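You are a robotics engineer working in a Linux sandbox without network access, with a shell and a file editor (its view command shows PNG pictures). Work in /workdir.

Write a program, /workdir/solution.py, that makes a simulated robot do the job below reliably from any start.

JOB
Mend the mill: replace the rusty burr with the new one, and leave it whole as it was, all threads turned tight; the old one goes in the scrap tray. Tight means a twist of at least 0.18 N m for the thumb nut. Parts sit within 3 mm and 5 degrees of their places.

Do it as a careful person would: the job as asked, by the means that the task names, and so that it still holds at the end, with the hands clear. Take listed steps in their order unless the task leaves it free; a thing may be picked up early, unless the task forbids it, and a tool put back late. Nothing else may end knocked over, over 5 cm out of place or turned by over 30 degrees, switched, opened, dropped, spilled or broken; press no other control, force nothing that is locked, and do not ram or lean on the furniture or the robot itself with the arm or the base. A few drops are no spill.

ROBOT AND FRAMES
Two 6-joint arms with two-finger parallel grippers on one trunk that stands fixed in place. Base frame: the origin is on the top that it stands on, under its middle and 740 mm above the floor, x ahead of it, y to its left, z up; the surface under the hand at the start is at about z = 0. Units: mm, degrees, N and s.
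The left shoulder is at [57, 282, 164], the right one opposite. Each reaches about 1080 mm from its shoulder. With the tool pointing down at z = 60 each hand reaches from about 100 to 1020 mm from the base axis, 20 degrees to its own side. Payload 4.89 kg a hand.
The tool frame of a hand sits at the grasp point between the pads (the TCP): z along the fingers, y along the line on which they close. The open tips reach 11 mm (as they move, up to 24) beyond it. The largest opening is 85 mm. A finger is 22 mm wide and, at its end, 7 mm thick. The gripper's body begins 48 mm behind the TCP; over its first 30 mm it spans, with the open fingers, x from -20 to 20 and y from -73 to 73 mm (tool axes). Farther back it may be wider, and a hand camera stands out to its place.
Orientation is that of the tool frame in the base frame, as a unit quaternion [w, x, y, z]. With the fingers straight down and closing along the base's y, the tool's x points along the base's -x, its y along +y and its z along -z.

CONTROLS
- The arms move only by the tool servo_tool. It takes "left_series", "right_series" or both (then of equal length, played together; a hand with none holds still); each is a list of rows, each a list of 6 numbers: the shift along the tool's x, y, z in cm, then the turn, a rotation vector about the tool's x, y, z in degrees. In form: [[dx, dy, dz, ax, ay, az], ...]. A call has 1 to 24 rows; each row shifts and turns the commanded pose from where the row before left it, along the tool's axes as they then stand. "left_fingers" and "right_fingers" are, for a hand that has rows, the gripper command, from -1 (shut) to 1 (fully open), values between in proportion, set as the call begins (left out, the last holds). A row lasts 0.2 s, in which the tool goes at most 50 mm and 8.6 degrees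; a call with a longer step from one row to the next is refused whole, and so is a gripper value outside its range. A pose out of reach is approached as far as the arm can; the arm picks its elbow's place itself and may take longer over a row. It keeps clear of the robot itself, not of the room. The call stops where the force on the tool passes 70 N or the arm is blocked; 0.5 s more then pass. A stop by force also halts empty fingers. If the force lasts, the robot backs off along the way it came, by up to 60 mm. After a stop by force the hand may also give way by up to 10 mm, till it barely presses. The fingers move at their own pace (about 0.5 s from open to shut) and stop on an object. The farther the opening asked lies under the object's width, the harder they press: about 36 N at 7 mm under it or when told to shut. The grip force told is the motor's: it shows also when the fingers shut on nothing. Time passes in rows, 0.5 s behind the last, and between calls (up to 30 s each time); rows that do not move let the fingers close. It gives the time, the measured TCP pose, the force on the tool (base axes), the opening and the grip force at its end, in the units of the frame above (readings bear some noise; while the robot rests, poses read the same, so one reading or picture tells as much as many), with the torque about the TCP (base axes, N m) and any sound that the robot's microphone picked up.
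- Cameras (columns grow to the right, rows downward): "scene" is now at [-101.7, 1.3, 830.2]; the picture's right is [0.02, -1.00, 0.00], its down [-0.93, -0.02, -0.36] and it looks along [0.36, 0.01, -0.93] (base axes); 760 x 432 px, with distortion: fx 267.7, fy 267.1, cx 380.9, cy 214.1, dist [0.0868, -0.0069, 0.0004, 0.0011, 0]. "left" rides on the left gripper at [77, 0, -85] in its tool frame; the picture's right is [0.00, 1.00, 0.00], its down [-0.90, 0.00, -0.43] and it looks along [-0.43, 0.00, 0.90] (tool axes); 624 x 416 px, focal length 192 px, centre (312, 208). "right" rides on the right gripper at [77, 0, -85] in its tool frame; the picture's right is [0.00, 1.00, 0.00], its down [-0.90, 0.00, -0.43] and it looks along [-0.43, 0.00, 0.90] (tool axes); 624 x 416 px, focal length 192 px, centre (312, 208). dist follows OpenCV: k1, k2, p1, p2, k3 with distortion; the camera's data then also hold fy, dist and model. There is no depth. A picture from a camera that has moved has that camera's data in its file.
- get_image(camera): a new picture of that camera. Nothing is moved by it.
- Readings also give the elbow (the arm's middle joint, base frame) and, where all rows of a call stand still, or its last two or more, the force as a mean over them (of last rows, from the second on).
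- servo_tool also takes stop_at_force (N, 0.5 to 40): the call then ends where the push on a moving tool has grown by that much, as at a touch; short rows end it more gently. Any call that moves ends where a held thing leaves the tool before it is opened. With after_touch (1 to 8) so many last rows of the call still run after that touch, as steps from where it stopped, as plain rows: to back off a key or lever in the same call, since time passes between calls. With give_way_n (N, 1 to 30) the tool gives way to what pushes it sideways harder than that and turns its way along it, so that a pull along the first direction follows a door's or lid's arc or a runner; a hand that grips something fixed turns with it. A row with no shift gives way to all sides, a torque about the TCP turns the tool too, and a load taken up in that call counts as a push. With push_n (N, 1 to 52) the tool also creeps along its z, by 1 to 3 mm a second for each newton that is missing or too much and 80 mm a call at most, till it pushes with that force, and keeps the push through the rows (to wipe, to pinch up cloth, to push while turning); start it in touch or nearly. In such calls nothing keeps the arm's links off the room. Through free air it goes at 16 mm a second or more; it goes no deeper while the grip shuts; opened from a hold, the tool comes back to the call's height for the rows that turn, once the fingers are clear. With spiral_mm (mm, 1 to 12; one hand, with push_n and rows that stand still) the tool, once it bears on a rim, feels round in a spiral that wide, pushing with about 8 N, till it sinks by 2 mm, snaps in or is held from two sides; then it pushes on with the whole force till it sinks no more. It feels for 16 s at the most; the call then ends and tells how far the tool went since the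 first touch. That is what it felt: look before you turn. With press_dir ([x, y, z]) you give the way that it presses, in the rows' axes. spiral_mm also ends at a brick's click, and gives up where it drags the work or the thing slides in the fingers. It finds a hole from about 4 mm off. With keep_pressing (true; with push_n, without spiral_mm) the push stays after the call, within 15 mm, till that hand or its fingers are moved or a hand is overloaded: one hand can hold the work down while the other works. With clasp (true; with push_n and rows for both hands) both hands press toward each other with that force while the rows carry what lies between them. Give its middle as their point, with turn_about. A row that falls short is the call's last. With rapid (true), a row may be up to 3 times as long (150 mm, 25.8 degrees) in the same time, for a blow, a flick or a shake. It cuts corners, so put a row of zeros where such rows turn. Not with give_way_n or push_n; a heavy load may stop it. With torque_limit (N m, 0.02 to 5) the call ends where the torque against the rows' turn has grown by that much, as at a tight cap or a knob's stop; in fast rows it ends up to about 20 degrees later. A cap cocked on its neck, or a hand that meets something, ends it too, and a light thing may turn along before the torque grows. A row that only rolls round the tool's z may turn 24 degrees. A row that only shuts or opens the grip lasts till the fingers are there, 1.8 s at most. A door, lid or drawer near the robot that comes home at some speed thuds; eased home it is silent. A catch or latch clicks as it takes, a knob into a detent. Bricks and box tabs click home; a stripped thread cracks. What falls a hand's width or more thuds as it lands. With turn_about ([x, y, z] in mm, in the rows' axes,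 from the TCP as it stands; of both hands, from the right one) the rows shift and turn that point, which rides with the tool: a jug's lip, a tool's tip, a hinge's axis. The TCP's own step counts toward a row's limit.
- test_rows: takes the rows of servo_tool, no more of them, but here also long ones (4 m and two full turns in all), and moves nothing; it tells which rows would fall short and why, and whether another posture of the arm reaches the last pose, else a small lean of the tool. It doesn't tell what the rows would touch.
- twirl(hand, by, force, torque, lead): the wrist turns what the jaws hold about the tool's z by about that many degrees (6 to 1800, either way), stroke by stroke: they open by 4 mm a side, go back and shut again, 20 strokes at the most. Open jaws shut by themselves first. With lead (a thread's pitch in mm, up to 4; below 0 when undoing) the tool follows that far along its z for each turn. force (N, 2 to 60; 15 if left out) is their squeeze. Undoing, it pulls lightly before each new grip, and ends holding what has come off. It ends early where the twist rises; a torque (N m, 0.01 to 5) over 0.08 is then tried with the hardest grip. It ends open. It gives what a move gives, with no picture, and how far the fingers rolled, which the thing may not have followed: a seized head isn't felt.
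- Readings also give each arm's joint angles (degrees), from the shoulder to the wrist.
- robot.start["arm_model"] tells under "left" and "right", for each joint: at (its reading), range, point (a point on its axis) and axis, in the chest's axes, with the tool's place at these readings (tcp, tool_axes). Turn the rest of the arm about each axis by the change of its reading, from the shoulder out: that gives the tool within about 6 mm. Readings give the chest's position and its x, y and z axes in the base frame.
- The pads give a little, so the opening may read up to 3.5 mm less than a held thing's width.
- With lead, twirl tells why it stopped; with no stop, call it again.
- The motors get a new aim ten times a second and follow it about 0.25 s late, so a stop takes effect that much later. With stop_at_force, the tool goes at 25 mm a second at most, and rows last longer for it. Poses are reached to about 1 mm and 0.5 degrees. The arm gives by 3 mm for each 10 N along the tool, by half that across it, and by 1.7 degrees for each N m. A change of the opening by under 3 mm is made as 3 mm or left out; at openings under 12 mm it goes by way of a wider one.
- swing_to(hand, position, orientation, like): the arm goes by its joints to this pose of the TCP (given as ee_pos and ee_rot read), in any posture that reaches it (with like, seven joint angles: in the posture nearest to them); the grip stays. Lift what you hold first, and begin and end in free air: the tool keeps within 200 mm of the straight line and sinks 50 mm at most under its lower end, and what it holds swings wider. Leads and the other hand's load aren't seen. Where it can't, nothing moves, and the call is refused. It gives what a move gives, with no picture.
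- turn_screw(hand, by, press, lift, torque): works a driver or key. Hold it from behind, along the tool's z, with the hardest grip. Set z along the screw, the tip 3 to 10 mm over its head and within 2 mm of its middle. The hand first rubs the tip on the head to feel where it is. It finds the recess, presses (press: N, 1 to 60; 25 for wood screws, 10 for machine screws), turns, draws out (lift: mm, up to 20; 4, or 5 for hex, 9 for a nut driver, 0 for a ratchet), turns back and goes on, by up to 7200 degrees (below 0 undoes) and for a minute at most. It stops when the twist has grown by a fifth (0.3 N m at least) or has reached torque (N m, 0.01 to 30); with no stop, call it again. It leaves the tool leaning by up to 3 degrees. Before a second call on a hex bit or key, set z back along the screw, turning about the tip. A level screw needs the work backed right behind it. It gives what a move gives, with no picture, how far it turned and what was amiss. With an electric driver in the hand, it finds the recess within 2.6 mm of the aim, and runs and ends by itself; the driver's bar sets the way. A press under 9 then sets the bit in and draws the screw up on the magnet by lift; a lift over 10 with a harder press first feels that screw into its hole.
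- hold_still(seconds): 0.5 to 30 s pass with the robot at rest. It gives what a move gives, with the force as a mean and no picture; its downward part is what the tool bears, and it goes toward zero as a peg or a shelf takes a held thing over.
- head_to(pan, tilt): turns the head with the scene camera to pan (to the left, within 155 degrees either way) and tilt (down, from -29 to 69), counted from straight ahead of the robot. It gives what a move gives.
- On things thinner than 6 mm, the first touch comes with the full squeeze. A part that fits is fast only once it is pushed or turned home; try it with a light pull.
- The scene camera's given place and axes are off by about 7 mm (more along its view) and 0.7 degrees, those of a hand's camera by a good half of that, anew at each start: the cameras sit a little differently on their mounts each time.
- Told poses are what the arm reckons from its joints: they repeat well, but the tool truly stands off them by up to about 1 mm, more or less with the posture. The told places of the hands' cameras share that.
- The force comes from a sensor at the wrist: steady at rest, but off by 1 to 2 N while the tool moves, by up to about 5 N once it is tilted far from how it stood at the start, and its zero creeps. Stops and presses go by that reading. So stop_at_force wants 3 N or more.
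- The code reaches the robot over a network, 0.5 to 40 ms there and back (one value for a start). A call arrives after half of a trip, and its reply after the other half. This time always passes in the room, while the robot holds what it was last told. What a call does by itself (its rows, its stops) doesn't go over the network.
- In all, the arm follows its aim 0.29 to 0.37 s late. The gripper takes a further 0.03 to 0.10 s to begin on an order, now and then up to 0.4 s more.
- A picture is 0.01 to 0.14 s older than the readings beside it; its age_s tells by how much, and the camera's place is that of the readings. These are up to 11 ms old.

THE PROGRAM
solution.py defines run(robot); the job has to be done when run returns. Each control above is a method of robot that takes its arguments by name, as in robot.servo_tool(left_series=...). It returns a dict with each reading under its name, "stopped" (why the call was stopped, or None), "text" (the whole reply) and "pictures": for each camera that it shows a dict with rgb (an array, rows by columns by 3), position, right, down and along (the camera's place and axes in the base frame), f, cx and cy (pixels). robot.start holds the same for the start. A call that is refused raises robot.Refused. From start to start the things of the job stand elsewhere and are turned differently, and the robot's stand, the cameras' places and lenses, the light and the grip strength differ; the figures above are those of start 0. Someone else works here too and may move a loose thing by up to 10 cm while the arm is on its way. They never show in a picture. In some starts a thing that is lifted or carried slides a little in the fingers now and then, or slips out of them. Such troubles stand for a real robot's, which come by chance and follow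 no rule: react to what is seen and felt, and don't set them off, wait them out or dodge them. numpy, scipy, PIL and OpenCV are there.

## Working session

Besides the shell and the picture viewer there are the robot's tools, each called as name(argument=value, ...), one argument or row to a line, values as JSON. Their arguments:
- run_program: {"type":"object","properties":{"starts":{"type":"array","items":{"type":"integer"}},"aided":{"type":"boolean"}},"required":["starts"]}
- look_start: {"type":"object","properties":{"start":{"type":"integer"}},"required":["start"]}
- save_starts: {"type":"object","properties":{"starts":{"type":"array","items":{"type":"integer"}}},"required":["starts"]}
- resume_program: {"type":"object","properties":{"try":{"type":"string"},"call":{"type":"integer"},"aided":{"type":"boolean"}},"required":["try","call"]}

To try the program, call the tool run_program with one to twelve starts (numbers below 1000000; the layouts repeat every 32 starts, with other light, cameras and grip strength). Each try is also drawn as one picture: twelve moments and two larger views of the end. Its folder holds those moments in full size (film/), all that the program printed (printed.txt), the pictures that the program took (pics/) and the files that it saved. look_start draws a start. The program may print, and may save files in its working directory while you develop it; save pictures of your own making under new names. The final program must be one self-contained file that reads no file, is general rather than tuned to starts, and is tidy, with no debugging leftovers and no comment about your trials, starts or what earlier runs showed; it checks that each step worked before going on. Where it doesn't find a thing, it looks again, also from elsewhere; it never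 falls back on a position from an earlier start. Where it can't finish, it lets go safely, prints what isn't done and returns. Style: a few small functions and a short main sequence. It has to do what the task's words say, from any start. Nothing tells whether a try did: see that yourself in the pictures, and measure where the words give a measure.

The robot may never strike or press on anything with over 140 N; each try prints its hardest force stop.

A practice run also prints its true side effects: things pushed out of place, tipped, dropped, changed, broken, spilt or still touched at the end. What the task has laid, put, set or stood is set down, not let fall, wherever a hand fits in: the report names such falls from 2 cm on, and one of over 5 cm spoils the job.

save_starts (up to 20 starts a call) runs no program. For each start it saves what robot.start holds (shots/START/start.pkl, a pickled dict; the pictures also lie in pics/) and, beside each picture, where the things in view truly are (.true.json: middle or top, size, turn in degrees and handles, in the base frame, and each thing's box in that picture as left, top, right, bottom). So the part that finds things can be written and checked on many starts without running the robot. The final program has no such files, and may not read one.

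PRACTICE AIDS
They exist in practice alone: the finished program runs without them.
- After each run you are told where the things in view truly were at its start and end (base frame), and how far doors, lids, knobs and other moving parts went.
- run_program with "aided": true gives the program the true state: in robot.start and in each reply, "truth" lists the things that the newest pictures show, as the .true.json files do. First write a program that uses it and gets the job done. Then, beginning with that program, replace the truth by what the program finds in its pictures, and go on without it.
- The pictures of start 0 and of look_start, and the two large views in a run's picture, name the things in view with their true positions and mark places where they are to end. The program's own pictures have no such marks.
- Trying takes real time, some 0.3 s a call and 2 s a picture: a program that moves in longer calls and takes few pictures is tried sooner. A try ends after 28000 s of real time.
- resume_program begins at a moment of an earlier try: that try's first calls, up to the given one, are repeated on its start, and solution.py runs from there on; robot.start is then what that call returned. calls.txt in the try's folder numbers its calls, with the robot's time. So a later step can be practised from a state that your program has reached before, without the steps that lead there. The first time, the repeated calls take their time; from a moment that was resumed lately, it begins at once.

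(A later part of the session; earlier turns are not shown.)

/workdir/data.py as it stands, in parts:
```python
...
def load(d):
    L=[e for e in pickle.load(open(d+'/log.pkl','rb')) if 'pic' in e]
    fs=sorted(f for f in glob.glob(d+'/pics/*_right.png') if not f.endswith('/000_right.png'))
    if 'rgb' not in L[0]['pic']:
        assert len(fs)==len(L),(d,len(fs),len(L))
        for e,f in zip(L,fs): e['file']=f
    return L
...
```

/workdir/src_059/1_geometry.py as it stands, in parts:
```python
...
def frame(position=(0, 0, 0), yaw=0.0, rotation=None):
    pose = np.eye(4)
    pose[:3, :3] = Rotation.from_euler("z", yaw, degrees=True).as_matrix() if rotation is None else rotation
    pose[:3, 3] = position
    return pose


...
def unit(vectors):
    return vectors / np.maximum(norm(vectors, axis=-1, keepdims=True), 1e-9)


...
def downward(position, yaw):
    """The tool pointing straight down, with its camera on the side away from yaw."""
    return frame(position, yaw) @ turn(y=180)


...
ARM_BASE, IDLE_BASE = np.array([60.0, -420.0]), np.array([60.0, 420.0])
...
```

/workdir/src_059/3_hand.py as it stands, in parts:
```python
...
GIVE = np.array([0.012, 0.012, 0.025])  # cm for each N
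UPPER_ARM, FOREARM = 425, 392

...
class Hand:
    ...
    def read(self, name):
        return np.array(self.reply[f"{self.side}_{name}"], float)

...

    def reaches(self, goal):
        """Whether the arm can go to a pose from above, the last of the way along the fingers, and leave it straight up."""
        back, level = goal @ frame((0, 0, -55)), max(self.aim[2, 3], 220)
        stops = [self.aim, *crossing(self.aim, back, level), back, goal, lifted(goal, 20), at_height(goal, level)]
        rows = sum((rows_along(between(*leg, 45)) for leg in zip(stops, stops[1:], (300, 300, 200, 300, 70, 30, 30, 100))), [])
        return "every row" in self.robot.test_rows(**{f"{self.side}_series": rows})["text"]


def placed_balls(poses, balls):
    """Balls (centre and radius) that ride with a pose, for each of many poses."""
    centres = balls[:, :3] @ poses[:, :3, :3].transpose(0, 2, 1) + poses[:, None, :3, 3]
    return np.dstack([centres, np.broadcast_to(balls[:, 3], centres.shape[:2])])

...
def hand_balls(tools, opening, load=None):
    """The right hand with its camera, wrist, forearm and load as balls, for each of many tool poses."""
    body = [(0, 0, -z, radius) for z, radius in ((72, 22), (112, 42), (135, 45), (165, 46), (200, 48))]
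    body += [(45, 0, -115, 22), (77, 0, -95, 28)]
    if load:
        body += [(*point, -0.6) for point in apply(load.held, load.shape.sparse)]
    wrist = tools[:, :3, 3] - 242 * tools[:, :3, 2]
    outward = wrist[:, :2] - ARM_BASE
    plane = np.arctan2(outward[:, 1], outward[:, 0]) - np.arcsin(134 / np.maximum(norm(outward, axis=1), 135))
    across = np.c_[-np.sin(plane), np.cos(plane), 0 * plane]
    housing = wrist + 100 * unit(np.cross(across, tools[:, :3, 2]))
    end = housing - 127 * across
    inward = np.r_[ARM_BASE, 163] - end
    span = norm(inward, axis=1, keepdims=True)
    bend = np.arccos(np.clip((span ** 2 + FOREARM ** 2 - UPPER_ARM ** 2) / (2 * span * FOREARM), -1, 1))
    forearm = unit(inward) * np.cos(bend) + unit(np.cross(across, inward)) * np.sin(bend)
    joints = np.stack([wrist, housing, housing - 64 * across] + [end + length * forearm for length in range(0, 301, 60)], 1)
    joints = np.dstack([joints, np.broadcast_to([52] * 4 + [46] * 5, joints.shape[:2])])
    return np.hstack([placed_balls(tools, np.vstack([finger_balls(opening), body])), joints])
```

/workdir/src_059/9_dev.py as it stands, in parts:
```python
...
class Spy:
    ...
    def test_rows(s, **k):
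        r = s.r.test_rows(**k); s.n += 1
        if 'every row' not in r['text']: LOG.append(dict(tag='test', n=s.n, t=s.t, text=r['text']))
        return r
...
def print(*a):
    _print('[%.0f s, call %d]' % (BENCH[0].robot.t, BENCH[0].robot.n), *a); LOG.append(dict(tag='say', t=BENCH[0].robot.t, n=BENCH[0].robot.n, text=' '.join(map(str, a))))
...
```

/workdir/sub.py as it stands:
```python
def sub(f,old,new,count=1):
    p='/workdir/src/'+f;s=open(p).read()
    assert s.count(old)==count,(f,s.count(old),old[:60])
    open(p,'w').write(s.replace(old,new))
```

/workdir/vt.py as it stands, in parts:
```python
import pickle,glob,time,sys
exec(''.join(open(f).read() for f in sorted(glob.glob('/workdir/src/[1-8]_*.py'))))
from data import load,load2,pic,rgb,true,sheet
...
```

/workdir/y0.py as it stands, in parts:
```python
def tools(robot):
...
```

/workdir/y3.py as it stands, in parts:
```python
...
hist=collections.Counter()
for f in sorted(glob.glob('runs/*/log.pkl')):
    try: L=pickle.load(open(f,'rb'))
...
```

```bash
cd /workdir && cat mont.py; sed -n 240,330p runs/059_start225/calls.txt | tr '\n' ';'; ls runs/059_start225/pics/*right.png | sed 's/.*\///;s/_right.png//' | tr '\n' ' '
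```

```text
import sys
from PIL import Image
def mont(files,out,cols=2,scale=1.5,crop=None):
    ims=[Image.open(f).convert('RGB') for f in files]
    if crop: ims=[i.crop(crop) for i in ims]
    ims=[i.resize((int(i.width*scale),int(i.height*scale)),Image.LANCZOS) for i in ims]
    w=max(i.width for i in ims);h=max(i.height for i in ims)
    W=Image.new('RGB',(cols*w,((len(ims)+cols-1)//cols)*h))
    for k,im in enumerate(ims): W.paste(im,((k%cols)*w,(k//cols)*h))
    W.save(out)
if __name__=='__main__':
    out,cols,scale=sys.argv[1:4]
    crop=None;fs=sys.argv[4:]
    if ',' in fs[0]: crop=tuple(map(int,fs[0].split(',')));fs=fs[1:]
    mont(fs,out,int(cols),float(scale),crop)
240 464.5 s get_image;241 466.5 s servo_tool;242 468.0 s servo_tool;243 469.1 s servo_tool;244 472.5 s servo_tool;245 473.6 s servo_tool;246 473.6 s get_image;247 477.9 s servo_tool;248 477.9 s get_image;249 482.2 s servo_tool;250 482.3 s get_image;251 486.9 s servo_tool;252 486.9 s get_image;253 491.2 s servo_tool;254 492.3 s servo_tool;255 492.3 s get_image;256 496.9 s servo_tool;257 496.9 s get_image;258 526.9 s test_rows;259 532.3 s servo_tool;260 533.5 s servo_tool;261 534.8 s servo_tool;262 534.8 s get_image;263 536.4 s servo_tool;264 538.9 s servo_tool;265 540.8 s servo_tool;266 540.8 s get_image;267 545.0 s servo_tool;268 549.6 s test_rows;269 549.6 s test_rows;270 550.9 s servo_tool;271 552.2 s servo_tool;272 553.8 s servo_tool;273 555.1 s servo_tool;274 557.4 s servo_tool;275 559.1 s servo_tool;276 560.4 s servo_tool;277 561.9 s servo_tool;278 561.9 s get_image;279 563.0 s test_rows;280 564.3 s servo_tool;281 567.4 s servo_tool;282 568.4 s servo_tool;283 568.5 s get_image;284 570.0 s servo_tool;285 572.5 s servo_tool;286 574.4 s servo_tool;287 574.4 s get_image;288 576.6 s servo_tool;289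 578.6 s servo_tool;290 580.3 s servo_tool;291 581.4 s servo_tool;292 581.4 s get_image;293 583.4 s servo_tool;294 586.2 s servo_tool;295 586.2 s get_image;296 588.1 s servo_tool;297 589.8 s servo_tool;298 590.8 s servo_tool;299 598.0 s servo_tool;300 599.3 s servo_tool;301 600.9 s servo_tool;302 601.0 s get_image;303 603.0 s servo_tool;304 604.5 s servo_tool;305 605.6 s servo_tool;306 608.8 s servo_tool;307 609.9 s servo_tool;308 609.9 s get_image;309 614.1 s servo_tool;310 615.2 s servo_tool;311 615.2 s get_image;312 619.6 s servo_tool;313 619.6 s get_image;314 624.0 s servo_tool;315 624.0 s get_image;316 628.4 s servo_tool;317 629.5 s servo_tool;318 629.5 s get_image;319 633.8 s servo_tool;320 634.9 s servo_tool;321 634.9 s get_image;322 664.9 s test_rows;323 670.3 s servo_tool;324 671.6 s servo_tool;325 672.9 s servo_tool;326 672.9 s get_image;327 674.9 s servo_tool;328 677.4 s servo_tool;329 679.5 s servo_tool;330 679.5 s get_image;000 007 010 013 015 018 020 027 032 045 049 054 107 112 116 166 169 174 185 190 194 202 207 215 223 228 235 238 242 249 255 260 265 268 276 282 284 286 289 292 294 300 304 317 322 326 331 335 342 348 351 354 356 359 362 368 372 385 390 394 399 402 410 416 418 420 422 424 426 432 436 448 454 458 463 466 469 476 482 485 487 489 492 494 500 504 516 521 526 531 534 540 544 548 553 601 606 610 616 660 663 666 679 684 689 707 710 
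```

```bash
cd /workdir && cat > sp.py <<'EOF'
import sys,glob,pickle,numpy as np
src=''.join(open(f).read() for f in sorted(glob.glob('src/[1-8]_*.py')))
exec(src)
def span(t): return norm(hand_balls(t[None],40)[0,-6,:3]-np.r_[ARM_BASE,163])
for r in (240,264,280,300,330,400):
    print(r,[round(span(downward((60+r,-420,z),0))) for z in (15,30,60,120,220,300)])
rows=[]
for f in sorted(glob.glob('runs/*/log.pkl')):
    try: L=pickle.load(open(f,'rb'))
    except Exception: continue
    s=[(round(span(frame(e['p'],rotation=e['R']))),e['who'],e['p'].round().tolist()) for e in L if e['tag']=='pic' and 'R' in e]
    if s: rows.append((min(s),f))
for r in sorted(rows)[:25]: print(r)
EOF
python3 sp.py
```

```text
240 [137, 147, 171, 222, 315, 392]
264 [159, 168, 189, 236, 325, 400]
280 [174, 182, 202, 247, 333, 406]
300 [193, 201, 218, 261, 343, 415]
330 [223, 229, 245, 283, 361, 429]
400 [292, 298, 310, 341, 408, 469]
((153, 'look<approach<fetch', [281.0, -117.0, 55.0]), 'runs/029_start0/log.pkl')
((154, 'look<take<fetch', [174.0, -143.0, 53.0]), 'runs/040_start60/log.pkl')
((159, 'look<set_down<fetch', [269.0, -144.0, 64.0]), 'runs/028_start19/log.pkl')
((159, 'look<take<fetch', [222.0, -220.0, 26.0]), 'runs/052_start213/log.pkl')
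((162, 'look<set_down<fetch', [188.0, -38.0, 72.0]), 'runs/028_start8/log.pkl')
((162, 'look<take<fetch', [283.0, -286.0, 26.0]), 'runs/039_start85/log.pkl')
((163, 'look<approach<fetch', [247.0, -70.0, 68.0]), 'runs/028_start6/log.pkl')
((169, 'look<approach<fetch', [68.0, -98.0, 65.0]), 'runs/029_start21/log.pkl')
((169, 'look<set_down<fetch', [280.0, -142.0, 56.0]), 'runs/029_start19/log.pkl')
((169, 'look<take<fetch', [255.0, -241.0, 29.0]), 'runs/028_start10/log.pkl')
((170, 'look<take<fetch', [269.0, -254.0, 28.0]), 'runs/040_start42/log.pkl')
((170, 'look<take<fetch', [271.0, -253.0, 29.0]), 'runs/040_start149/log.pkl')
((171, 'look<approach<fetch', [253.0, -211.0, 57.0]), 'runs/028_start23/log.pkl')
((171, 'look<set_down<fetch', [284.0, -136.0, 56.0]), 'runs/039_start61/log.pkl')
((171, 'look<take<fetch', [270.0, -254.0, 28.0]), 'runs/038_start117/log.pkl')
((171, 'look<take<fetch', [270.0, -253.0, 28.0]), 'runs/039_start149/log.pkl')
((172, 'look<approach<fetch', [73.0, -100.0, 63.0]), 'runs/029_start28/log.pkl')
((172, 'look<take<fetch', [256.0, -237.0, 29.0]), 'runs/052_start202/log.pkl')
((172, 'look<take<fetch', [269.0, -254.0, 29.0]), 'runs/038_start85/log.pkl')
((172, 'look<take<fetch', [270.0, -253.0, 29.0]), 'runs/039_start42/log.pkl')
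((173, 'look<approach<fetch', [249.0, -75.0, 65.0]), 'runs/028_start28/log.pkl')
((177, 'look<take<fetch', [106.0, -149.0, 29.0]), 'runs/029_start6/log.pkl')
((178, 'look<take<fetch', [244.0, -184.0, 52.0]), 'runs/035_start62/log.pkl')
((179, 'look<take<fetch', [284.0, -270.0, 38.0]), 'runs/038_start181/log.pkl')
((181, 'look<approach<fetch', [212.0, -90.0, 63.0]), 'runs/028_start13/log.pkl')
```

```bash
cd /workdir && P=runs/059_start225/pics && python3 mont.py m225.png 3 0.8 $P/265_right.png $P/268_right.png $P/276_right.png $P/282_right.png $P/284_right.png $P/286_right.png $P/326_right.png $P/331_right.png $P/342_right.png; grep -n get_image runs/059_start225/calls.txt | awk '{print $1,$2}' | sed 's/^[0-9]*://' | tr '\n' ';'
```

```text
6 10.1;8 13.8;10 22.4;12 26.8;14 30.5;16 35.1;22 68.5;26 74.4;36 91.1;39 95.0;43 101.3;87 193.4;91 200.1;95 205.8;138 295.8;141 301.1;145 307.8;155 328.5;160 335.2;164 341.9;171 354.5;176 361.4;183 371.9;191 385.3;195 391.5;202 402.5;205 405.4;208 411.4;215 424.8;221 432.9;225 438.3;230 445.6;233 450.6;240 464.5;246 473.6;248 477.9;250 482.3;252 486.9;255 492.3;257 496.9;262 534.8;266 540.8;278 561.9;283 568.5;287 574.4;292 581.4;295 586.2;302 601.0;308 609.9;311 615.2;313 619.6;315 624.0;318 629.5;321 634.9;326 672.9;330 679.5;342 702.8;347 709.9;351 716.6;356 724.0;359 729.5;366 742.4;372 751.6;374 756.0;376 760.4;378 765.2;380 769.8;382 774.1;387 812.1;391 818.0;403 840.0;408 846.8;412 852.4;417 859.8;420 865.0;423 868.1;430 881.7;436 890.5;438 894.7;440 899.0;442 903.0;445 908.5;447 913.1;452 951.2;456 957.7;468 979.7;473 986.8;477 993.5;482 1000.9;485 1006.1;491 1015.0;495 1022.7;499 1028.2;504 1034.9;550 1143.3;555 1152.3;559 1157.8;564 1164.5;607 1257.9;610 1265.2;613 1271.3;626 1291.0;630 1296.7;635 1304.1;653 1335.6;656 1342.1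;
```

View /workdir/m225.png

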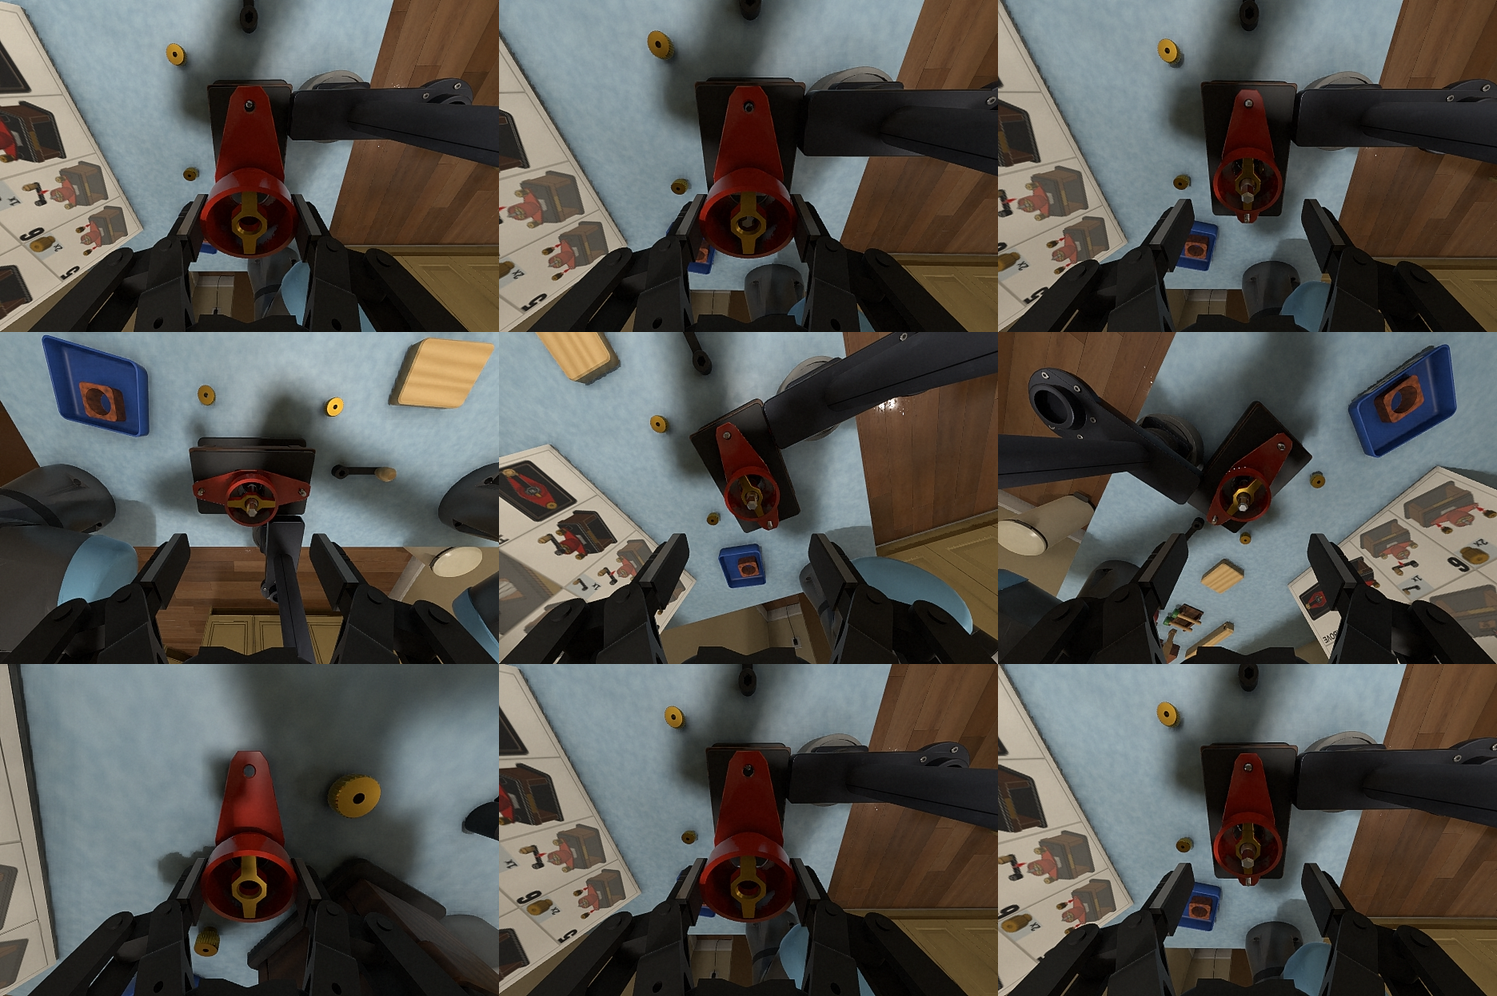

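```bash
cd /workdir && cat > e3.py <<'EOF'
from sub import sub
sub('3_hand.py', '''    def reaches(self, goal):
        """Whether the arm can go to a pose from above, the last of the way along the fingers, and leave it straight up."""
''', '''    def can_visit(self, goal):
        """Whether the arm can go to a pose from above, the last of the way along the fingers, and leave it straight up."""
''')
sub('3_hand.py', '''        return "every row" in self.robot.test_rows(**{f"{self.side}_series": rows})["text"]
''', '''        return "every row" in self.robot.test_rows(**{f"{self.side}_series": rows})["text"]

    def reaches(self, goal):
        """Whether the arm can visit a pose with room to spare towards its own shoulder, where it would get stuck."""
        inward = unit(ARM_BASE - (goal[:2, 3] - HAND_LENGTH * goal[:2, 2]))
        return all(self.can_visit(frame((*spare * inward, 0)) @ goal) for spare in (12, 0))
''')
sub('3_hand.py', 'UPPER_ARM, FOREARM = 425, 392', 'UPPER_ARM, FOREARM, HAND_LENGTH = 425, 392, 242')
sub('3_hand.py', 'wrist = tools[:, :3, 3] - 242 * tools[:, :3, 2]', 'wrist = tools[:, :3, 3] - HAND_LENGTH * tools[:, :3, 2]')
EOF
cat sub.py; python3 e3.py && ./build.sh
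```

```text
def sub(f,old,new,count=1):
    p='/workdir/src/'+f;s=open(p).read()
    assert s.count(old)==count,(f,s.count(old),old[:60])
    open(p,'w').write(s.replace(old,new))
1550 solution.py
```

run_program(
  starts=[225,217],
  aided=true,
)

```text
start 225: the program ran to its end; ended at 1332 s after 691 calls; force stops 0; side effects: none; picture: runs/062_start225/film.png
truly, at the start (base frame, mm): mill body middle [120.0, 52.0, 58.0], turned -91.0 degrees; new burr middle [262.0, -221.0, 31.0], turned -94.0 degrees; cone shaft middle [120.0, 51.0, 113.0], turned -91.0 degrees; red hopper middle [120.0, 52.0, 121.0], turned -91.0 degrees; mill crank middle [119.0, 13.0, 164.0], turned -91.0 degrees; thumb nut middle [121.0, 118.0, 114.0], turned -91.0 degrees; thumb nut middle [119.0, -14.0, 114.0], turned -91.0 degrees; rusty burr middle [120.0, 52.0, 89.0], turned -91.0 degrees; scrap tray top [247.0, 276.0, 4.0], turned -105.0 degrees; leaflet middle [507.0, 80.0, 133.0], turned -85.0 degrees; scrap tray middle [247.0, 276.0, 14.0], turned -105.0 degrees
truly, at the end (base frame, mm): mill body middle [120.0, 51.0, 58.0], turned -91.0 degrees; new burr middle [120.0, 51.0, 89.0], turned 89.0 degrees; cone shaft middle [120.0, 51.0, 113.0], turned -90.0 degrees; red hopper middle [119.0, 51.0, 121.0], turned -91.0 degrees; mill crank middle [120.0, 12.0, 163.0], turned -90.0 degrees; thumb nut middle [121.0, 117.0, 114.0], turned 11.0 degrees; thumb nut middle [119.0, -15.0, 114.0], turned -69.0 degrees; rusty burr middle [233.0, 280.0, 15.0], turned -14.0 degrees; scrap tray top [247.0, 276.0, 4.0], turned -105.0 degrees; scrap tray middle [247.0, 276.0, 14.0], turned -105.0 degrees; maple block middle [262.0, -221.0, 10.0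], turned -94.0 degrees; leaflet middle [507.0, 80.0, 133.0], turned -85.0 degrees
[444 s, call 251] Trying again: the hopper does not sit right.
[617 s, call 340] Trying again: the hopper did not go home.
[724 s, call 386] Trying again: the hopper does not sit right.
[863 s, call 452] Trying again: the hopper does not sit right.
[1329 s, call 690] The mill is mended.

start 217: the program ran to its end; ended at 2157 s after 938 calls; force stops 0; side effects: none; picture: runs/062_start217/film.png
truly, at the start (base frame, mm): mill body middle [214.0, 100.0, 58.0], turned -107.0 degrees; new burr middle [286.0, -83.0, 31.0], turned -107.0 degrees; cone shaft middle [214.0, 100.0, 113.0], turned -107.0 degrees; red hopper middle [214.0, 100.0, 121.0], turned -107.0 degrees; mill crank middle [203.0, 63.0, 164.0], turned -107.0 degrees; thumb nut middle [234.0, 163.0, 114.0], turned -107.0 degrees; thumb nut middle [195.0, 37.0, 114.0], turned -107.0 degrees; rusty burr middle [214.0, 100.0, 89.0], turned -107.0 degrees; scrap tray top [231.0, 362.0, 4.0], turned -54.0 degrees; leaflet middle [486.0, 85.0, 133.0], turned -87.0 degrees; scrap tray middle [231.0, 362.0, 14.0], turned -54.0 degrees
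truly, at the end (base frame, mm): mill body middle [214.0, 100.0, 58.0], turned -107.0 degrees; new burr middle [214.0, 100.0, 89.0], turned -106.0 degrees; cone shaft middle [214.0, 100.0, 113.0], turned -107.0 degrees; red hopper middle [213.0, 101.0, 121.0], turned -107.0 degrees; mill crank middle [203.0, 63.0, 163.0], turned -107.0 degrees; thumb nut middle [233.0, 163.0, 114.0], turned 18.0 degrees; thumb nut middle [334.0, 130.0, 13.0], turned -161.0 degrees; rusty burr middle [241.0, 371.0, 15.0], turned -142.0 degrees; scrap tray top [231.0, 362.0, 4.0], turned -54.0 degrees; leaflet middle [486.0, 85.0, 133.0], turned -87.0 degrees; maple block middle [285.0, -82.0, 10.0], turned -107.0 degrees; scrap tray middle [231.0, 362.0, 14.0], turned -54.0 degrees
[603 s, call 319] Trying again: the thumb nut slipped out of the fingers.
[810 s, call 413] Trying again: the thumb nut is not on its stud.
[1531 s, call 657] Trying again: the thumb nut does not get tight.
[1690 s, call 716] Trying again: the thumb nut did not go home.
[1770 s, call 748] Trying again: the thumb nut slipped out of the fingers.
[2154 s, call 937] The mill is mended.
```

```bash
cd /workdir && cat show.py; python3 show.py runs/062_start217 560 2160 "fit say" | cut -c1-170 | head -150
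```

```text
import pickle,sys,numpy as np
exec(open('/workdir/src/1_geometry.py').read())
np.set_printoptions(suppress=True,precision=1,linewidth=200)
L=pickle.load(open(sys.argv[1]+'/log.pkl','rb'));a,b=float(sys.argv[2]),float(sys.argv[3]);kinds=sys.argv[4] if len(sys.argv)>4 else 'move fit say test pic'
k=0
for e in L:
    k+=e['tag']=='pic'
    if not a<=e['t']<=b or e['tag'] not in kinds:continue
    if e['tag']=='move':print(e['n'],'%.1f'%e['t'],e['who'].replace('move<','').replace('play<','')[:26],e['p'],'y%.0f l%.0f'%(e['yaw'],e['lean']),'F',np.array(e['F']),'M%.2f w%.1f'%(e['M'][2],e['w']),*[x.replace('(right hand)','')[:110].split('; the commanded')[0] for x in e['ex']])
    elif e['tag']=='fit':print(e['n'],'   fit',e['who'].replace('best_fit<','')[:24],e['name'],'%.2f'%e['score'],e['pose'][:3,3],'y%.1f t%.0f'%(heading(e['pose']),tilt(e['pose'])),'d',offset(e['start'],e['pose'])[[0,1,2,5]])
    elif e['tag']=='pic':print(e['n'],'  pic',k)
    else:print(e['n'],e['tag'],e['text'][:170])
307    fit fit_near<track<check_sea mill 0.47 [213.1 101.1  -0. ] y-107.1 t0 d [-0.2 -0.8 -0.  -0.3]
307    fit fit_near<track<check_sea thumb nut 0.36 [192.4  37.7 104. ] y-97.0 t0 d [-1.2 -0.3  0.   0.1]
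312    fit fit_near<track<approach thumb nut 0.48 [343.1  45.8  -0. ] y179.5 t0 d [-0.   0.1 -0.  -0.2]
316    fit fit_near<track<take thumb nut 0.50 [343.5  46.6  -0. ] y179.5 t0 d [0.4 0.9 0.  0. ]
319 say Trying again: the thumb nut slipped out of the fingers.
328    fit fit_near<track<look_arou mill 0.49 [212.8  99.7  -0. ] y-107.3 t0 d [-0.4 -1.3  0.  -0.2]
328    fit fit_near<track<look_arou crank 0.59 [301.7 265.4   0. ] y-65.8 t0 d [ 5.5  7.5  0.  -5.1]
328    fit sightings<find_loose<bri thumb nut 0.04 [256.2 138.8 152.6] y213.5 t1 d [-0.8  0.1 -0.2 -0.1]
338    fit fit_near<track<look_arou mill 0.31 [210.1  97.6  -0. ] y-107.2 t0 d [-2.7 -2.2  0.   0.1]
338    fit fit_near<track<look_arou scrap tray 0.31 [229.4 365.3   0. ] y126.4 t0 d [-0.4  3.8 -0.  -0.3]
338    fit fit_near<track<look_arou crank 0.50 [301.6 265.5   0. ] y-66.1 t0 d [-0.1  0.2  0.  -0.3]
338    fit fit_lying<sightings<find thumb nut 0.41 [300.8 243.1   3.9] y-62.7 t28 d [-0.2  0.1 -0.   0.5]
344    fit fit_near<track<approach thumb nut 0.29 [300.  245.3   3.9] y212.0 t28 d [-0.8  2.1 -0.   0.2]
357    fit fit_near<track<look_arou mill 0.42 [211.8  99.5  -0. ] y-107.2 t0 d [1.7 1.9 0.  0. ]
357    fit fit_near<track<look_arou scrap tray 0.37 [230.9 362.5   0. ] y126.3 t0 d [ 1.5 -2.8 -0.  -0. ]
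357    fit fit_near<track<look_arou crank 0.61 [301.2 265.1   0. ] y-65.5 t0 d [-0.4 -0.5  0.   0.6]
357    fit sightings<find_loose<app thumb nut 0.48 [301.1 242.4   2.7] y210.5 t27 d [ 0.3 -0.8 -1.3 -1.3]
364    fit fit_near<track<look_arou mill 0.26 [211.3  99.9  -0. ] y-107.3 t0 d [-0.4  0.4 -0.  -0.1]
364    fit fit_near<track<look_arou scrap tray 0.30 [231.  362.7   0. ] y126.2 t0 d [ 0.1  0.2  0.  -0.2]
364    fit fit_near<track<look_arou crank 0.49 [301.5 265.2   0. ] y-66.0 t0 d [ 0.3  0.1  0.  -0.5]
364    fit fit_lying<sightings<find thumb nut 0.42 [300.9 242.3   3.9] y-71.5 t27 d [0.  0.  0.  0.3]
370    fit fit_near<track<approach thumb nut 0.60 [300.8 242.7   3.9] y213.4 t27 d [-0.1  0.4  0.   1. ]
390    fit fit_near<track<set_down thumb nut 0.54 [208.3 237.6  -0. ] y223.2 t0 d [-1.7 -2.4 -0.   0.5]
397    fit fit_near<track<approach thumb nut 0.32 [206.5 235.1  -0. ] y223.2 t0 d [-1.8 -2.5 -0.  -0. ]
401    fit fit_near<track<take thumb nut 0.28 [205.2 234.7   0. ] y223.3 t0 d [-1.6 -0.1 -0.   0.1]
406    fit fit_near<track<hover mill 0.55 [212.6 100.5  -0. ] y-107.1 t0 d [ 0.9  1.  -0.   0.1]
406    fit measure_hold<hover<inser thumb nut 0.23 [231.  162.8 122.2] y-107.5 t1 d [-0.1  0.  -0.1 -0.2]
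413 say Trying again: the thumb nut is not on its stud.
424    fit fit_near<track<look_arou mill 0.53 [211.9  99.8  -0. ] y-107.1 t0 d [-0.7 -0.7  0.   0. ]
424    fit fit_near<track<look_arou crank 0.64 [302.2 265.7   0. ] y-66.2 t0 d [ 0.7  0.5  0.  -0.2]
424    fit sightings<find_loose<bri thumb nut 0.13 [230.5 162.2 123.1] y-107.3 t2 d [-0.5 -0.5  0.8 -0. ]
431    fit fit_near<track<look_arou mill 0.51 [211.9  99.8  -0. ] y-107.1 t0 d [-0.  0.  0. -0.]
431    fit fit_near<track<look_arou crank 0.64 [302.1 265.5   0. ] y-66.0 t0 d [-0.1 -0.1  0.   0.2]
431    fit fit_lying<sightings<find thumb nut 0.38 [232.2 161.9 125.4] y187.1 t180 d [ 0.4  0.  20.   0. ]
439    fit fit_near<track<look_arou mill 0.52 [212.1 100.4  -0. ] y-107.1 t0 d [0.3 0.6 0.  0. ]
439    fit fit_lying<sightings<find thumb nut 0.36 [211.1  95.  151.8] y0.0 t149 d [-0.1  0.1 -0.   0.1]
450    fit fit_near<track<look_arou mill 0.40 [211.8  99.6  -0. ] y-107.3 t0 d [-0.4 -0.8  0.  -0.1]
450    fit fit_near<track<look_arou scrap tray 0.35 [231.1 362.4   0. ] y126.2 t0 d [ 0.2 -0.3  0.  -0. ]
450    fit fit_near<track<look_arou crank 0.62 [301.8 265.5   0. ] y-65.7 t0 d [-0.3 -0.   0.   0.3]
450    fit fit_lying<sightings<find thumb nut 0.13 [228.2 175.   15.7] y-27.8 t101 d [ 0.3  0.4 -0.   0.7]
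459    fit fit_near<track<look_arou mill 0.47 [212.7 100.8  -0. ] y-107.1 t0 d [ 1.   1.2 -0.   0.1]
459    fit fit_near<track<look_arou block 0.38 [284.1 -82.5  -0. ] y72.5 t0 d [-0.1  0.7 -0.  -0.7]
459    fit sightings<find_loose<bri thumb nut 0.11 [231.  163.6 121.6] y-107.2 t1 d [-0.1  0.8 -0.7  0.1]
469    fit fit_near<track<look_arou mill 0.40 [212.   99.7  -0. ] y-107.2 t0 d [-0.7 -1.1  0.  -0.1]
469    fit fit_near<track<look_arou scrap tray 0.33 [231.3 362.5   0. ] y126.2 t0 d [ 0.2  0.  -0.   0. ]
469    fit fit_near<track<look_arou crank 0.64 [301.7 265.8   0. ] y-66.0 t0 d [-0.   0.3  0.  -0.3]
469    fit fit_lying<sightings<find thumb nut 0.14 [237.8 172.2  16.8] y-34.5 t105 d [ 1.3  0.7 -0.  -0.2]
480    fit fit_near<track<look_arou mill 0.47 [212.5  99.1  -0. ] y-107.2 t0 d [ 0.5 -0.6  0.   0. ]
480    fit fit_near<track<look_arou scrap tray 0.32 [231.1 362.4  -0. ] y126.2 t0 d [-0.2 -0.1 -0.   0. ]
480    fit fit_near<track<look_arou crank 0.56 [302.2 265.4   0. ] y-66.2 t0 d [ 0.5 -0.4  0.  -0.2]
480    fit fit_lying<sightings<find thumb nut 0.08 [194.  195.8   3.2] y-18.7 t22 d [-0.2 -0.6 -0.   0.4]
487    fit fit_near<track<look_arou block 0.47 [284.5 -81.6  -0. ] y72.9 t0 d [ 0.4  0.9 -0.   0.4]
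487    fit sightings<find_loose<bri thumb nut 0.06 [230.5 162.3 122.7] y-107.3 t0 d [-0.5 -0.5  0.4 -0. ]
496    fit fit_near<track<look_arou mill 0.44 [212.6  98.8  -0. ] y-107.2 t0 d [ 0.  -0.3 -0.   0. ]
496    fit fit_near<track<look_arou scrap tray 0.33 [230.7 362.6  -0. ] y126.2 t0 d [-0.4  0.3 -0.  -0. ]
496    fit fit_near<track<look_arou crank 0.61 [302.1 265.2   0. ] y-66.2 t0 d [-0.1 -0.2  0.  -0.1]
496    fit fit_lying<sightings<find thumb nut 0.07 [189.  188.8  42.7] y97.2 t104 d [-0.  -0.   0.   0.1]
507    fit fit_near<track<look_arou mill 0.35 [211.9  98.6   0. ] y-107.4 t0 d [-0.7 -0.2  0.  -0.2]
507    fit fit_near<track<look_arou scrap tray 0.33 [230.9 362.4  -0. ] y126.3 t0 d [ 0.2 -0.3 -0.   0.1]
507    fit fit_near<track<look_arou crank 0.60 [302.1 264.6   0. ] y-65.9 t0 d [-0.  -0.6  0.   0.4]
507    fit fit_near<track<look_arou rusty burr 0.60 [240.4 371.8   4. ] y127.4 t0 d [ 0.4  0.1  0.  -0.7]
507    fit fit_lying<sightings<find thumb nut 0.06 [204.5 329.1  19.4] y118.3 t115 d [ 0.8 -0.   0.  -0.6]
516    fit fit_near<track<look_arou mill 0.43 [211.9  99.3   0. ] y-107.0 t0 d [-0.   0.8 -0.   0.3]
516    fit fit_near<track<look_arou scrap tray 0.37 [230.3 362.4  -0. ] y126.2 t0 d [-0.6  0.   0.  -0.1]
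516    fit fit_near<track<look_arou crank 0.63 [301.9 265.2   0. ] y-66.1 t0 d [-0.2  0.6  0.  -0.3]
516    fit sightings<find_loose<bri thumb nut 0.15 [231.1 163.6 122.5] y-107.3 t1 d [ 0.1  0.9  0.2 -0.1]
523    fit fit_near<track<look_arou mill 0.47 [212.8 100.6   0. ] y-107.1 t0 d [ 0.9  1.3  0.  -0.1]
523    fit fit_near<track<look_arou block 0.48 [283.4 -82.7  -0. ] y72.9 t0 d [-1.1 -1.1 -0.   0. ]
523    fit fit_lying<sightings<find thumb nut 0.46 [193.7  37.2 105.7] y3.3 t0 d [-0.3  0.2 -0.  -0.4]
528    fit fit_near<track<approach thumb nut 0.44 [193.   37.6 105.7] y-106.7 t0 d [-0.6  0.4 -0.  -0. ]
532    fit fit_near<track<take thumb nut 0.46 [193.1  37.1 105.7] y-106.7 t0 d [-0.1  0.4 -0.   0. ]
578    fit fit_near<track<hover mill 0.57 [212.8 100.8   0. ] y-107.2 t0 d [-0.   0.1 -0.  -0.1]
578    fit measure_hold<hover<inser thumb nut 0.31 [233.  163.3 124.3] y-107.5 t1 d [-0.  -0.   0.5  0. ]
591    fit fit_near<track<hover mill 0.53 [212.7 100.4  -0. ] y-107.1 t0 d [-0.1 -0.3 -0.   0.1]
591    fit measure_hold<hover<inser thumb nut 0.26 [232.4 163.1 112.2] y-106.1 t0 d [ 0.   0.  -9.   0.1]
657 say Trying again: the thumb nut does not get tight.
668    fit fit_near<track<look_arou mill 0.50 [212.   99.6   0. ] y-107.2 t0 d [-0.7 -0.8  0.  -0.1]
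668    fit fit_near<track<look_arou crank 0.65 [302.1 265.6   0. ] y-66.2 t0 d [ 0.2  0.4 -0.  -0. ]
668    fit sightings<find_loose<bri thumb nut 0.41 [231.6 163.6 123.9] y-106.0 t2 d [-0.8  0.5  2.7  0.3]
674    fit fit_near<track<look_arou mill 0.51 [211.7  99.7   0. ] y-107.2 t0 d [-0.3  0.1  0.  -0. ]
674    fit fit_near<track<look_arou crank 0.62 [302.  265.7   0. ] y-66.1 t0 d [-0.1  0.1  0.   0.1]
674    fit fit_lying<sightings<find thumb nut 0.44 [231.1 163.3 125.9] y3.2 t0 d [ 0.1  0.5 -0.  -0.6]
679    fit fit_near<track<approach thumb nut 0.45 [231.2 162.6 125.9] y-106.8 t0 d [ 0.2 -0.7 -0.  -0. ]
683    fit fit_near<track<take thumb nut 0.46 [230.4 163.6 125.9] y-106.7 t0 d [-0.8  0.9 -0.   0.1]
692    fit fit_near<track<hover mill 0.54 [212.4 100.6   0. ] y-107.0 t0 d [ 0.7  0.8 -0.   0.2]
692    fit measure_hold<hover<inser thumb nut 0.54 [232.4 163.2 125.2] y-106.4 t1 d [ 0.   0.   0.2 -0. ]
699    fit fit_near<track<hover mill 0.54 [212.4 100.6  -0. ] y-107.0 t0 d [-0.  0. -0. -0.]
699    fit measure_hold<hover<inser thumb nut 0.46 [232.6 162.3 125. ] y-106.2 t1 d [-0.   0.  11.9  0. ]
716    fit fit_near<track<set_down thumb nut 0.50 [344.3  59.3  -0. ] y180.0 t0 d [-0.7 -0.7 -0.   0.1]
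716 say Trying again: the thumb nut did not go home.
727    fit fit_near<track<look_arou mill 0.46 [211.7 101.2  -0. ] y-106.9 t0 d [-0.7  0.6  0.   0.1]
727    fit fit_near<track<look_arou block 0.46 [283.4 -82.5  -0. ] y73.5 t0 d [ 0.   0.2 -0.   0.6]
727    fit sightings<find_loose<bri thumb nut 0.51 [343.8  59.3  -0.6] y180.1 t1 d [-0.4 -0.  -0.6  0.1]
737    fit fit_near<track<look_arou mill 0.31 [211.7 101.3   0. ] y-107.3 t0 d [-0.   0.1  0.  -0.4]
737    fit fit_near<track<look_arou block 0.45 [283.4 -83.8  -0. ] y73.2 t0 d [-0.  -1.3 -0.  -0.3]
737    fit fit_lying<sightings<find thumb nut 0.51 [343.9  59.4   0. ] y0.9 t0 d [ 0.8 -0.3  0.   0.3]
742    fit fit_near<track<approach thumb nut 0.46 [344.3  60.1   0. ] y180.7 t0 d [ 0.4  0.7 -0.  -0.2]
746    fit fit_near<track<take thumb nut 0.47 [344.7  60.3  -0. ] y180.9 t0 d [0.4 0.4 0.  0.2]
748 say Trying again: the thumb nut slipped out of the fingers.
758    fit fit_near<track<look_arou mill 0.45 [211.5 101.3   0. ] y-107.0 t0 d [-0.1  0.   0.   0.2]
758    fit fit_near<track<look_arou block 0.47 [283.3 -82.7  -0. ] y73.3 t0 d [-0.1  1.1 -0.   0.1]
758    fit sightings<find_loose<bri thumb nut 0.03 [344.6  60.9 152.7] y180.7 t0 d [ 0.2  0.2 -0.1 -0.2]
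768    fit fit_near<track<look_arou mill 0.29 [211.5 100.9   0. ] y-107.3 t0 d [-0.  -0.4  0.  -0.3]
768    fit fit_near<track<look_arou crank 0.55 [302.  266.9   0. ] y-66.2 t0 d [ 0.   1.2  0.  -0.1]
768    fit fit_lying<sightings<find thumb nut 0.34 [330.1 139.1  12.8] y-80.7 t92 d [-0.1  0.   0.   0.7]
776    fit fit_near<track<look_arou mill 0.48 [211.5 100.1   0. ] y-107.1 t0 d [-0.  -1.2  0.  -0.1]
776    fit fit_near<track<look_arou crank 0.65 [302.  265.6   0. ] y-66.0 t0 d [ 0.  -1.3  0.   0.2]
776    fit fit_lying<sightings<find thumb nut 0.41 [231.3 162.4 124.4] y188.8 t180 d [ 0.2  0.  20.   0. ]
783    fit fit_near<track<approach thumb nut 0.45 [232.  162.9 124.4] y208.8 t180 d [ 0.7  0.4 -0.  -0. ]
800    fit fit_near<track<set_down thumb nut 0.42 [ 329.7 -190.8   12.1] y121.1 t90 d [-5.4 -2.2 -0.   1. ]
808    fit fit_near<track<approach thumb nut 0.39 [ 329.9 -191.    12.1] y121.5 t90 d [ 0.2 -0.2 -0.   0.4]
825    fit fit_near<track<set_down thumb nut 0.43 [ 359.8 -163.5    0. ] y3.0 t0 d [-0.2  1.5  0.   0.5]
831    fit fit_near<track<approach thumb nut 0.46 [ 359.1 -164.3    0. ] y2.9 t0 d [-0.7 -0.8 -0.  -0.1]
835    fit fit_near<track<take thumb nut 0.56 [ 358.8 -163.7   -0. ] y2.9 t0 d [-1.   0.5 -0.   0. ]
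840    fit fit_near<track<hover mill 0.59 [212.4 100.6   0. ] y-107.1 t0 d [ 0.9  0.5 -0.   0. ]
840    fit measure_hold<hover<inser thumb nut 0.56 [230.6 162.5 124.3] y-17.2 t0 d [-0.  -0.  -0.7 -0. ]
887    fit fit_near<track<check_sea mill 0.56 [211.2 100.6   0. ] y-107.2 t0 d [-1.1  0.1  0.  -0.1]
887    fit fit_near<track<check_sea thumb nut 0.40 [231.4 163.7 104. ] y32.9 t0 d [ 0.6 -0.   0.   0.1]
892    fit fit_near<track<look_from mill 0.49 [211.9 100.3   0. ] y-107.1 t0 d [ 0.7 -0.3  0.   0.1]
892    fit reach_shaft<square_shaft shaft 0.31 [212.7 100.6   0. ] y-108.5 t0 d [-0.2 -0.2  0.  -1.4]
907    fit fit_near<track<approach crank 0.63 [301.2 265.8   0. ] y-66.1 t0 d [-0.9  0.2  0.  -0.1]
911    fit fit_near<track<take crank 0.38 [300.4 265.4   0. ] y-65.4 t0 d [-0.8 -0.5  0.   0.7]
916    fit fit_near<track<hover mill 0.60 [212.6 100.2   0. ] y-107.2 t0 d [ 0.7 -0.1 -0.  -0.1]
916    fit measure_hold<hover<inser crank 0.49 [213.2 100.2 171. ] y-107.0 t1 d [-0.  -0.1  0.9 -0.3]
937    fit fit_near<track<look_from mill 0.50 [212.2 100.2   0. ] y-107.1 t0 d [-0.4 -0.   0.   0. ]
937    fit fit_crank<bring<run crank 0.51 [212.3 100.6 149.2] y-106.7 t3 d [0.1 0.4 1.7 3.3]
937 say The mill is mended.
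```

```bash
cd /workdir && python3 show.py runs/062_start225 400 480 "move fit say pic" | cut -c1-220 | head -60
```

```text
222 403.0 insert<fit_part [120.2  42.3 111.1] y89 l18 F [-0.5 -0.3  0.7] M-0.01 w46.0 the right tool went since the first touch: [-0.9, 3.5, -7.2] stopped in row 2 : it sank and bears again, or is held from two sides
223 404.3 grip<release [120.2  42.3 111.1] y89 l18 F [-0.7 -0.2  0.7] M-0.03 w64.4
224 405.9 release [118.4  28.5 153.8] y89 l18 F [-0.3 -0.2  0.6] M-0.03 w64.4
225   pic 28
225    fit fit_near<track<check_sea mill 0.48 [121.6  50.2   0. ] y-90.2 t0 d [-0.9  0.2  0.   0.6]
225    fit fit_near<track<check_sea new burr 0.63 [121.4  51.2  78. ] y-91.3 t0 d [-0.2  1.   0.  -1.1]
228 408.8 arrive [118.4  28.7 193.9] y89 l18 F [-0.3 -0.2 -0.1] M-0.03 w64.4
229 410.2 arrive [118.7  28.9 193.8] y89 l0 F [0.  0.7 0.5] M-0.01 w64.4
230 411.9 arrive [270.3  46.2 193.9] y61 l0 F [-1.4 -0.4  0.7] M-0.01 w78.5
231 413.8 arrive [270.1  46.1  83.9] y61 l0 F [0.9 0.5 0.3] M0.00 w78.5
232   pic 29
232    fit fit_near<track<approach hopper 0.49 [269.1  46.    0. ] y-119.5 t0 d [-0.4 -0.1  0.  -0. ]
233 415.5 take [269.   46.1  76.3] y60 l0 F [-0.4  0.8  0.5] M0.01 w78.5
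234 418.0 take [268.9  46.1  37.8] y60 l0 F [-0.1  0.   0.5] M0.01 w78.5
235 419.2 grip<take [268.8  46.   38. ] y60 l0 F [ 0.  -0.5  1.3] M0.03 w60.0
236   pic 30
236    fit fit_near<track<take hopper 0.40 [270.2  45.3   0. ] y-119.8 t0 d [ 1.4 -0.8 -0.  -0.3]
237 421.5 lift_off [268.9  46.1  52.5] y60 l0 F [-0.1  0.1 -1.4] M-0.02 w60.0
238 423.6 arrive [268.2  45.5 219.6] y60 l0 F [ 0.  -0.3 -1.3] M-0.02 w60.0
239 425.2 arrive [119.9  49.8 219.8] y90 l0 F [-0.1  0.6 -1.5] M0.00 w60.0
240 426.3 arrive [120.1  50.  209.6] y90 l0 F [-0.3 -0.3 -1.2] M0.01 w60.0
241   pic 31
241    fit fit_near<track<hover mill 0.43 [121.3  49.7   0. ] y-90.7 t0 d [-0.3 -0.5 -0.  -0.4]
241    fit measure_hold<hover<inser hopper 0.50 [121.6  49.9 171.1] y-90.6 t1 d [ 0.  -0.2 -0.5 -0.4]
242 428.4 insert [118.8  50.  209.9] y90 l1 F [ 0.2  0.2 -1. ] M0.00 w60.0
243 431.3 hover [119.4  49.5 164.7] y90 l1 F [-0.5 -0.2 -1.2] M0.00 w60.0
244   pic 32
244    fit fit_near<track<hover mill 0.49 [121.6  49.4   0. ] y-90.7 t0 d [ 0.3 -0.4  0.  -0.1]
244    fit measure_hold<hover<inser hopper 0.50 [121.6  50.1 125.1] y-90.2 t0 d [-0.   0.   0.9  0.3]
245 433.4 insert [118.9  48.5 164.2] y89 l1 F [-0.4  0.1 -0.8] M0.01 w60.0
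246 434.9 insert [119.   48.5 153.1] y89 l1 F [ 0.   0.  -1.7] M0.00 w60.0 stopped in row 5 : the force on the tool changed by as much as was asked
247 436.0 insert<fit_part [119.1  48.6 153.1] y89 l1 F [-0.9 -2.2  7.4] M0.00 w60.0
248 441.4 insert<fit_part [119.7  52.2 137.8] y89 l3 F [-0.1  0.2 -1.6] M-0.01 w60.0 the right tool went since the first touch: [0.6, 3.6, -15.2] stopped in row 2 : it sank and bears again, or is held from two sides
249 442.7 grip<release [119.6  52.2 137.9] y89 l3 F [-0.4  0.1  0.3] M-0.02 w78.1
250 444.4 release [118.9  50.3 182.9] y89 l3 F [0.1 0.2 0. ] M-0.03 w78.1
251   pic 33
251    fit fit_near<track<check_sea mill 0.50 [121.5  49.2   0. ] y-90.7 t0 d [-0.1 -0.2  0.   0.1]
251    fit fit_near<track<check_sea hopper 0.53 [120.5  52.4 100. ] y-90.9 t0 d [-1.   3.3  0.  -0.2]
251 say Trying again: the hopper does not sit right.
252 446.4 grip<back_off [118.9  50.3 182.8] y89 l3 F [0.1 0.5 0. ] M-0.02 w85.1
253 448.1 back_off [118.6  47.7 228. ] y89 l3 F [-0.7 -0.3  0.9] M-0.03 w85.1
254 449.2 grip<find_loose [118.6  47.6 228. ] y89 l3 F [-0.7 -0.5  0.9] M-0.02 w85.1
255 452.6 arrive [125.2  52.2 227.7] y180 l0 F [-0.4 -0.1  0.2] M-0.01 w85.1
256 453.6 arrive [125.2  52.3 220.1] y180 l0 F [-0.1 -0.3  0.9] M0.00 w85.1
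257   pic 34
258 458.1 arrive [125.3  52.2 219.8] y65 l0 F [-0.1  0.4  1. ] M-0.01 w85.1
259   pic 35
260 462.4 arrive [124.9  52.1 219.3] y-50 l0 F [-0.1 -0.2  0.8] M-0.01 w85.1
261   pic 36
261    fit fit_near<track<look_arou mill 0.46 [121.2  51.7   0. ] y-90.8 t0 d [-0.3  2.5  0.  -0.1]
261    fit sightings<find_loose<bri hopper 0.69 [120.2  51.3 101.5] y-90.9 t0 d [-0.3 -1.1  1.5  0. ]
262 466.6 arrive [124.8  52.3 212.2] y-50 l0 F [-0.1  0.   0.6] M-0.01 w85.1
263   pic 37
264 470.8 arrive [124.7  52.2 211.9] y65 l0 F [-0.4  0.1  1.3] M0.00 w85.1
265 471.9 arrive [124.7  52.2 211.9] y65 l0 F [-0.5  0.   1.3] M0.00 w85.1
266   pic 38
267 476.3 arrive [124.7  52.7 212.3] y180 l0 F [0.3 0.4 0.8] M-0.01 w85.1
268   pic 39
268    fit fit_near<track<look_arou mill 0.46 [121.2  51.7   0. ] y-91.0 t0 d [ 0.1  0.   0.  -0.2]
268    fit fit_lying<sightings<find hopper 0.69 [120.3  51.4 101.9] y89.1 t0 d [-0.  -0.   0.  -0.1]
```

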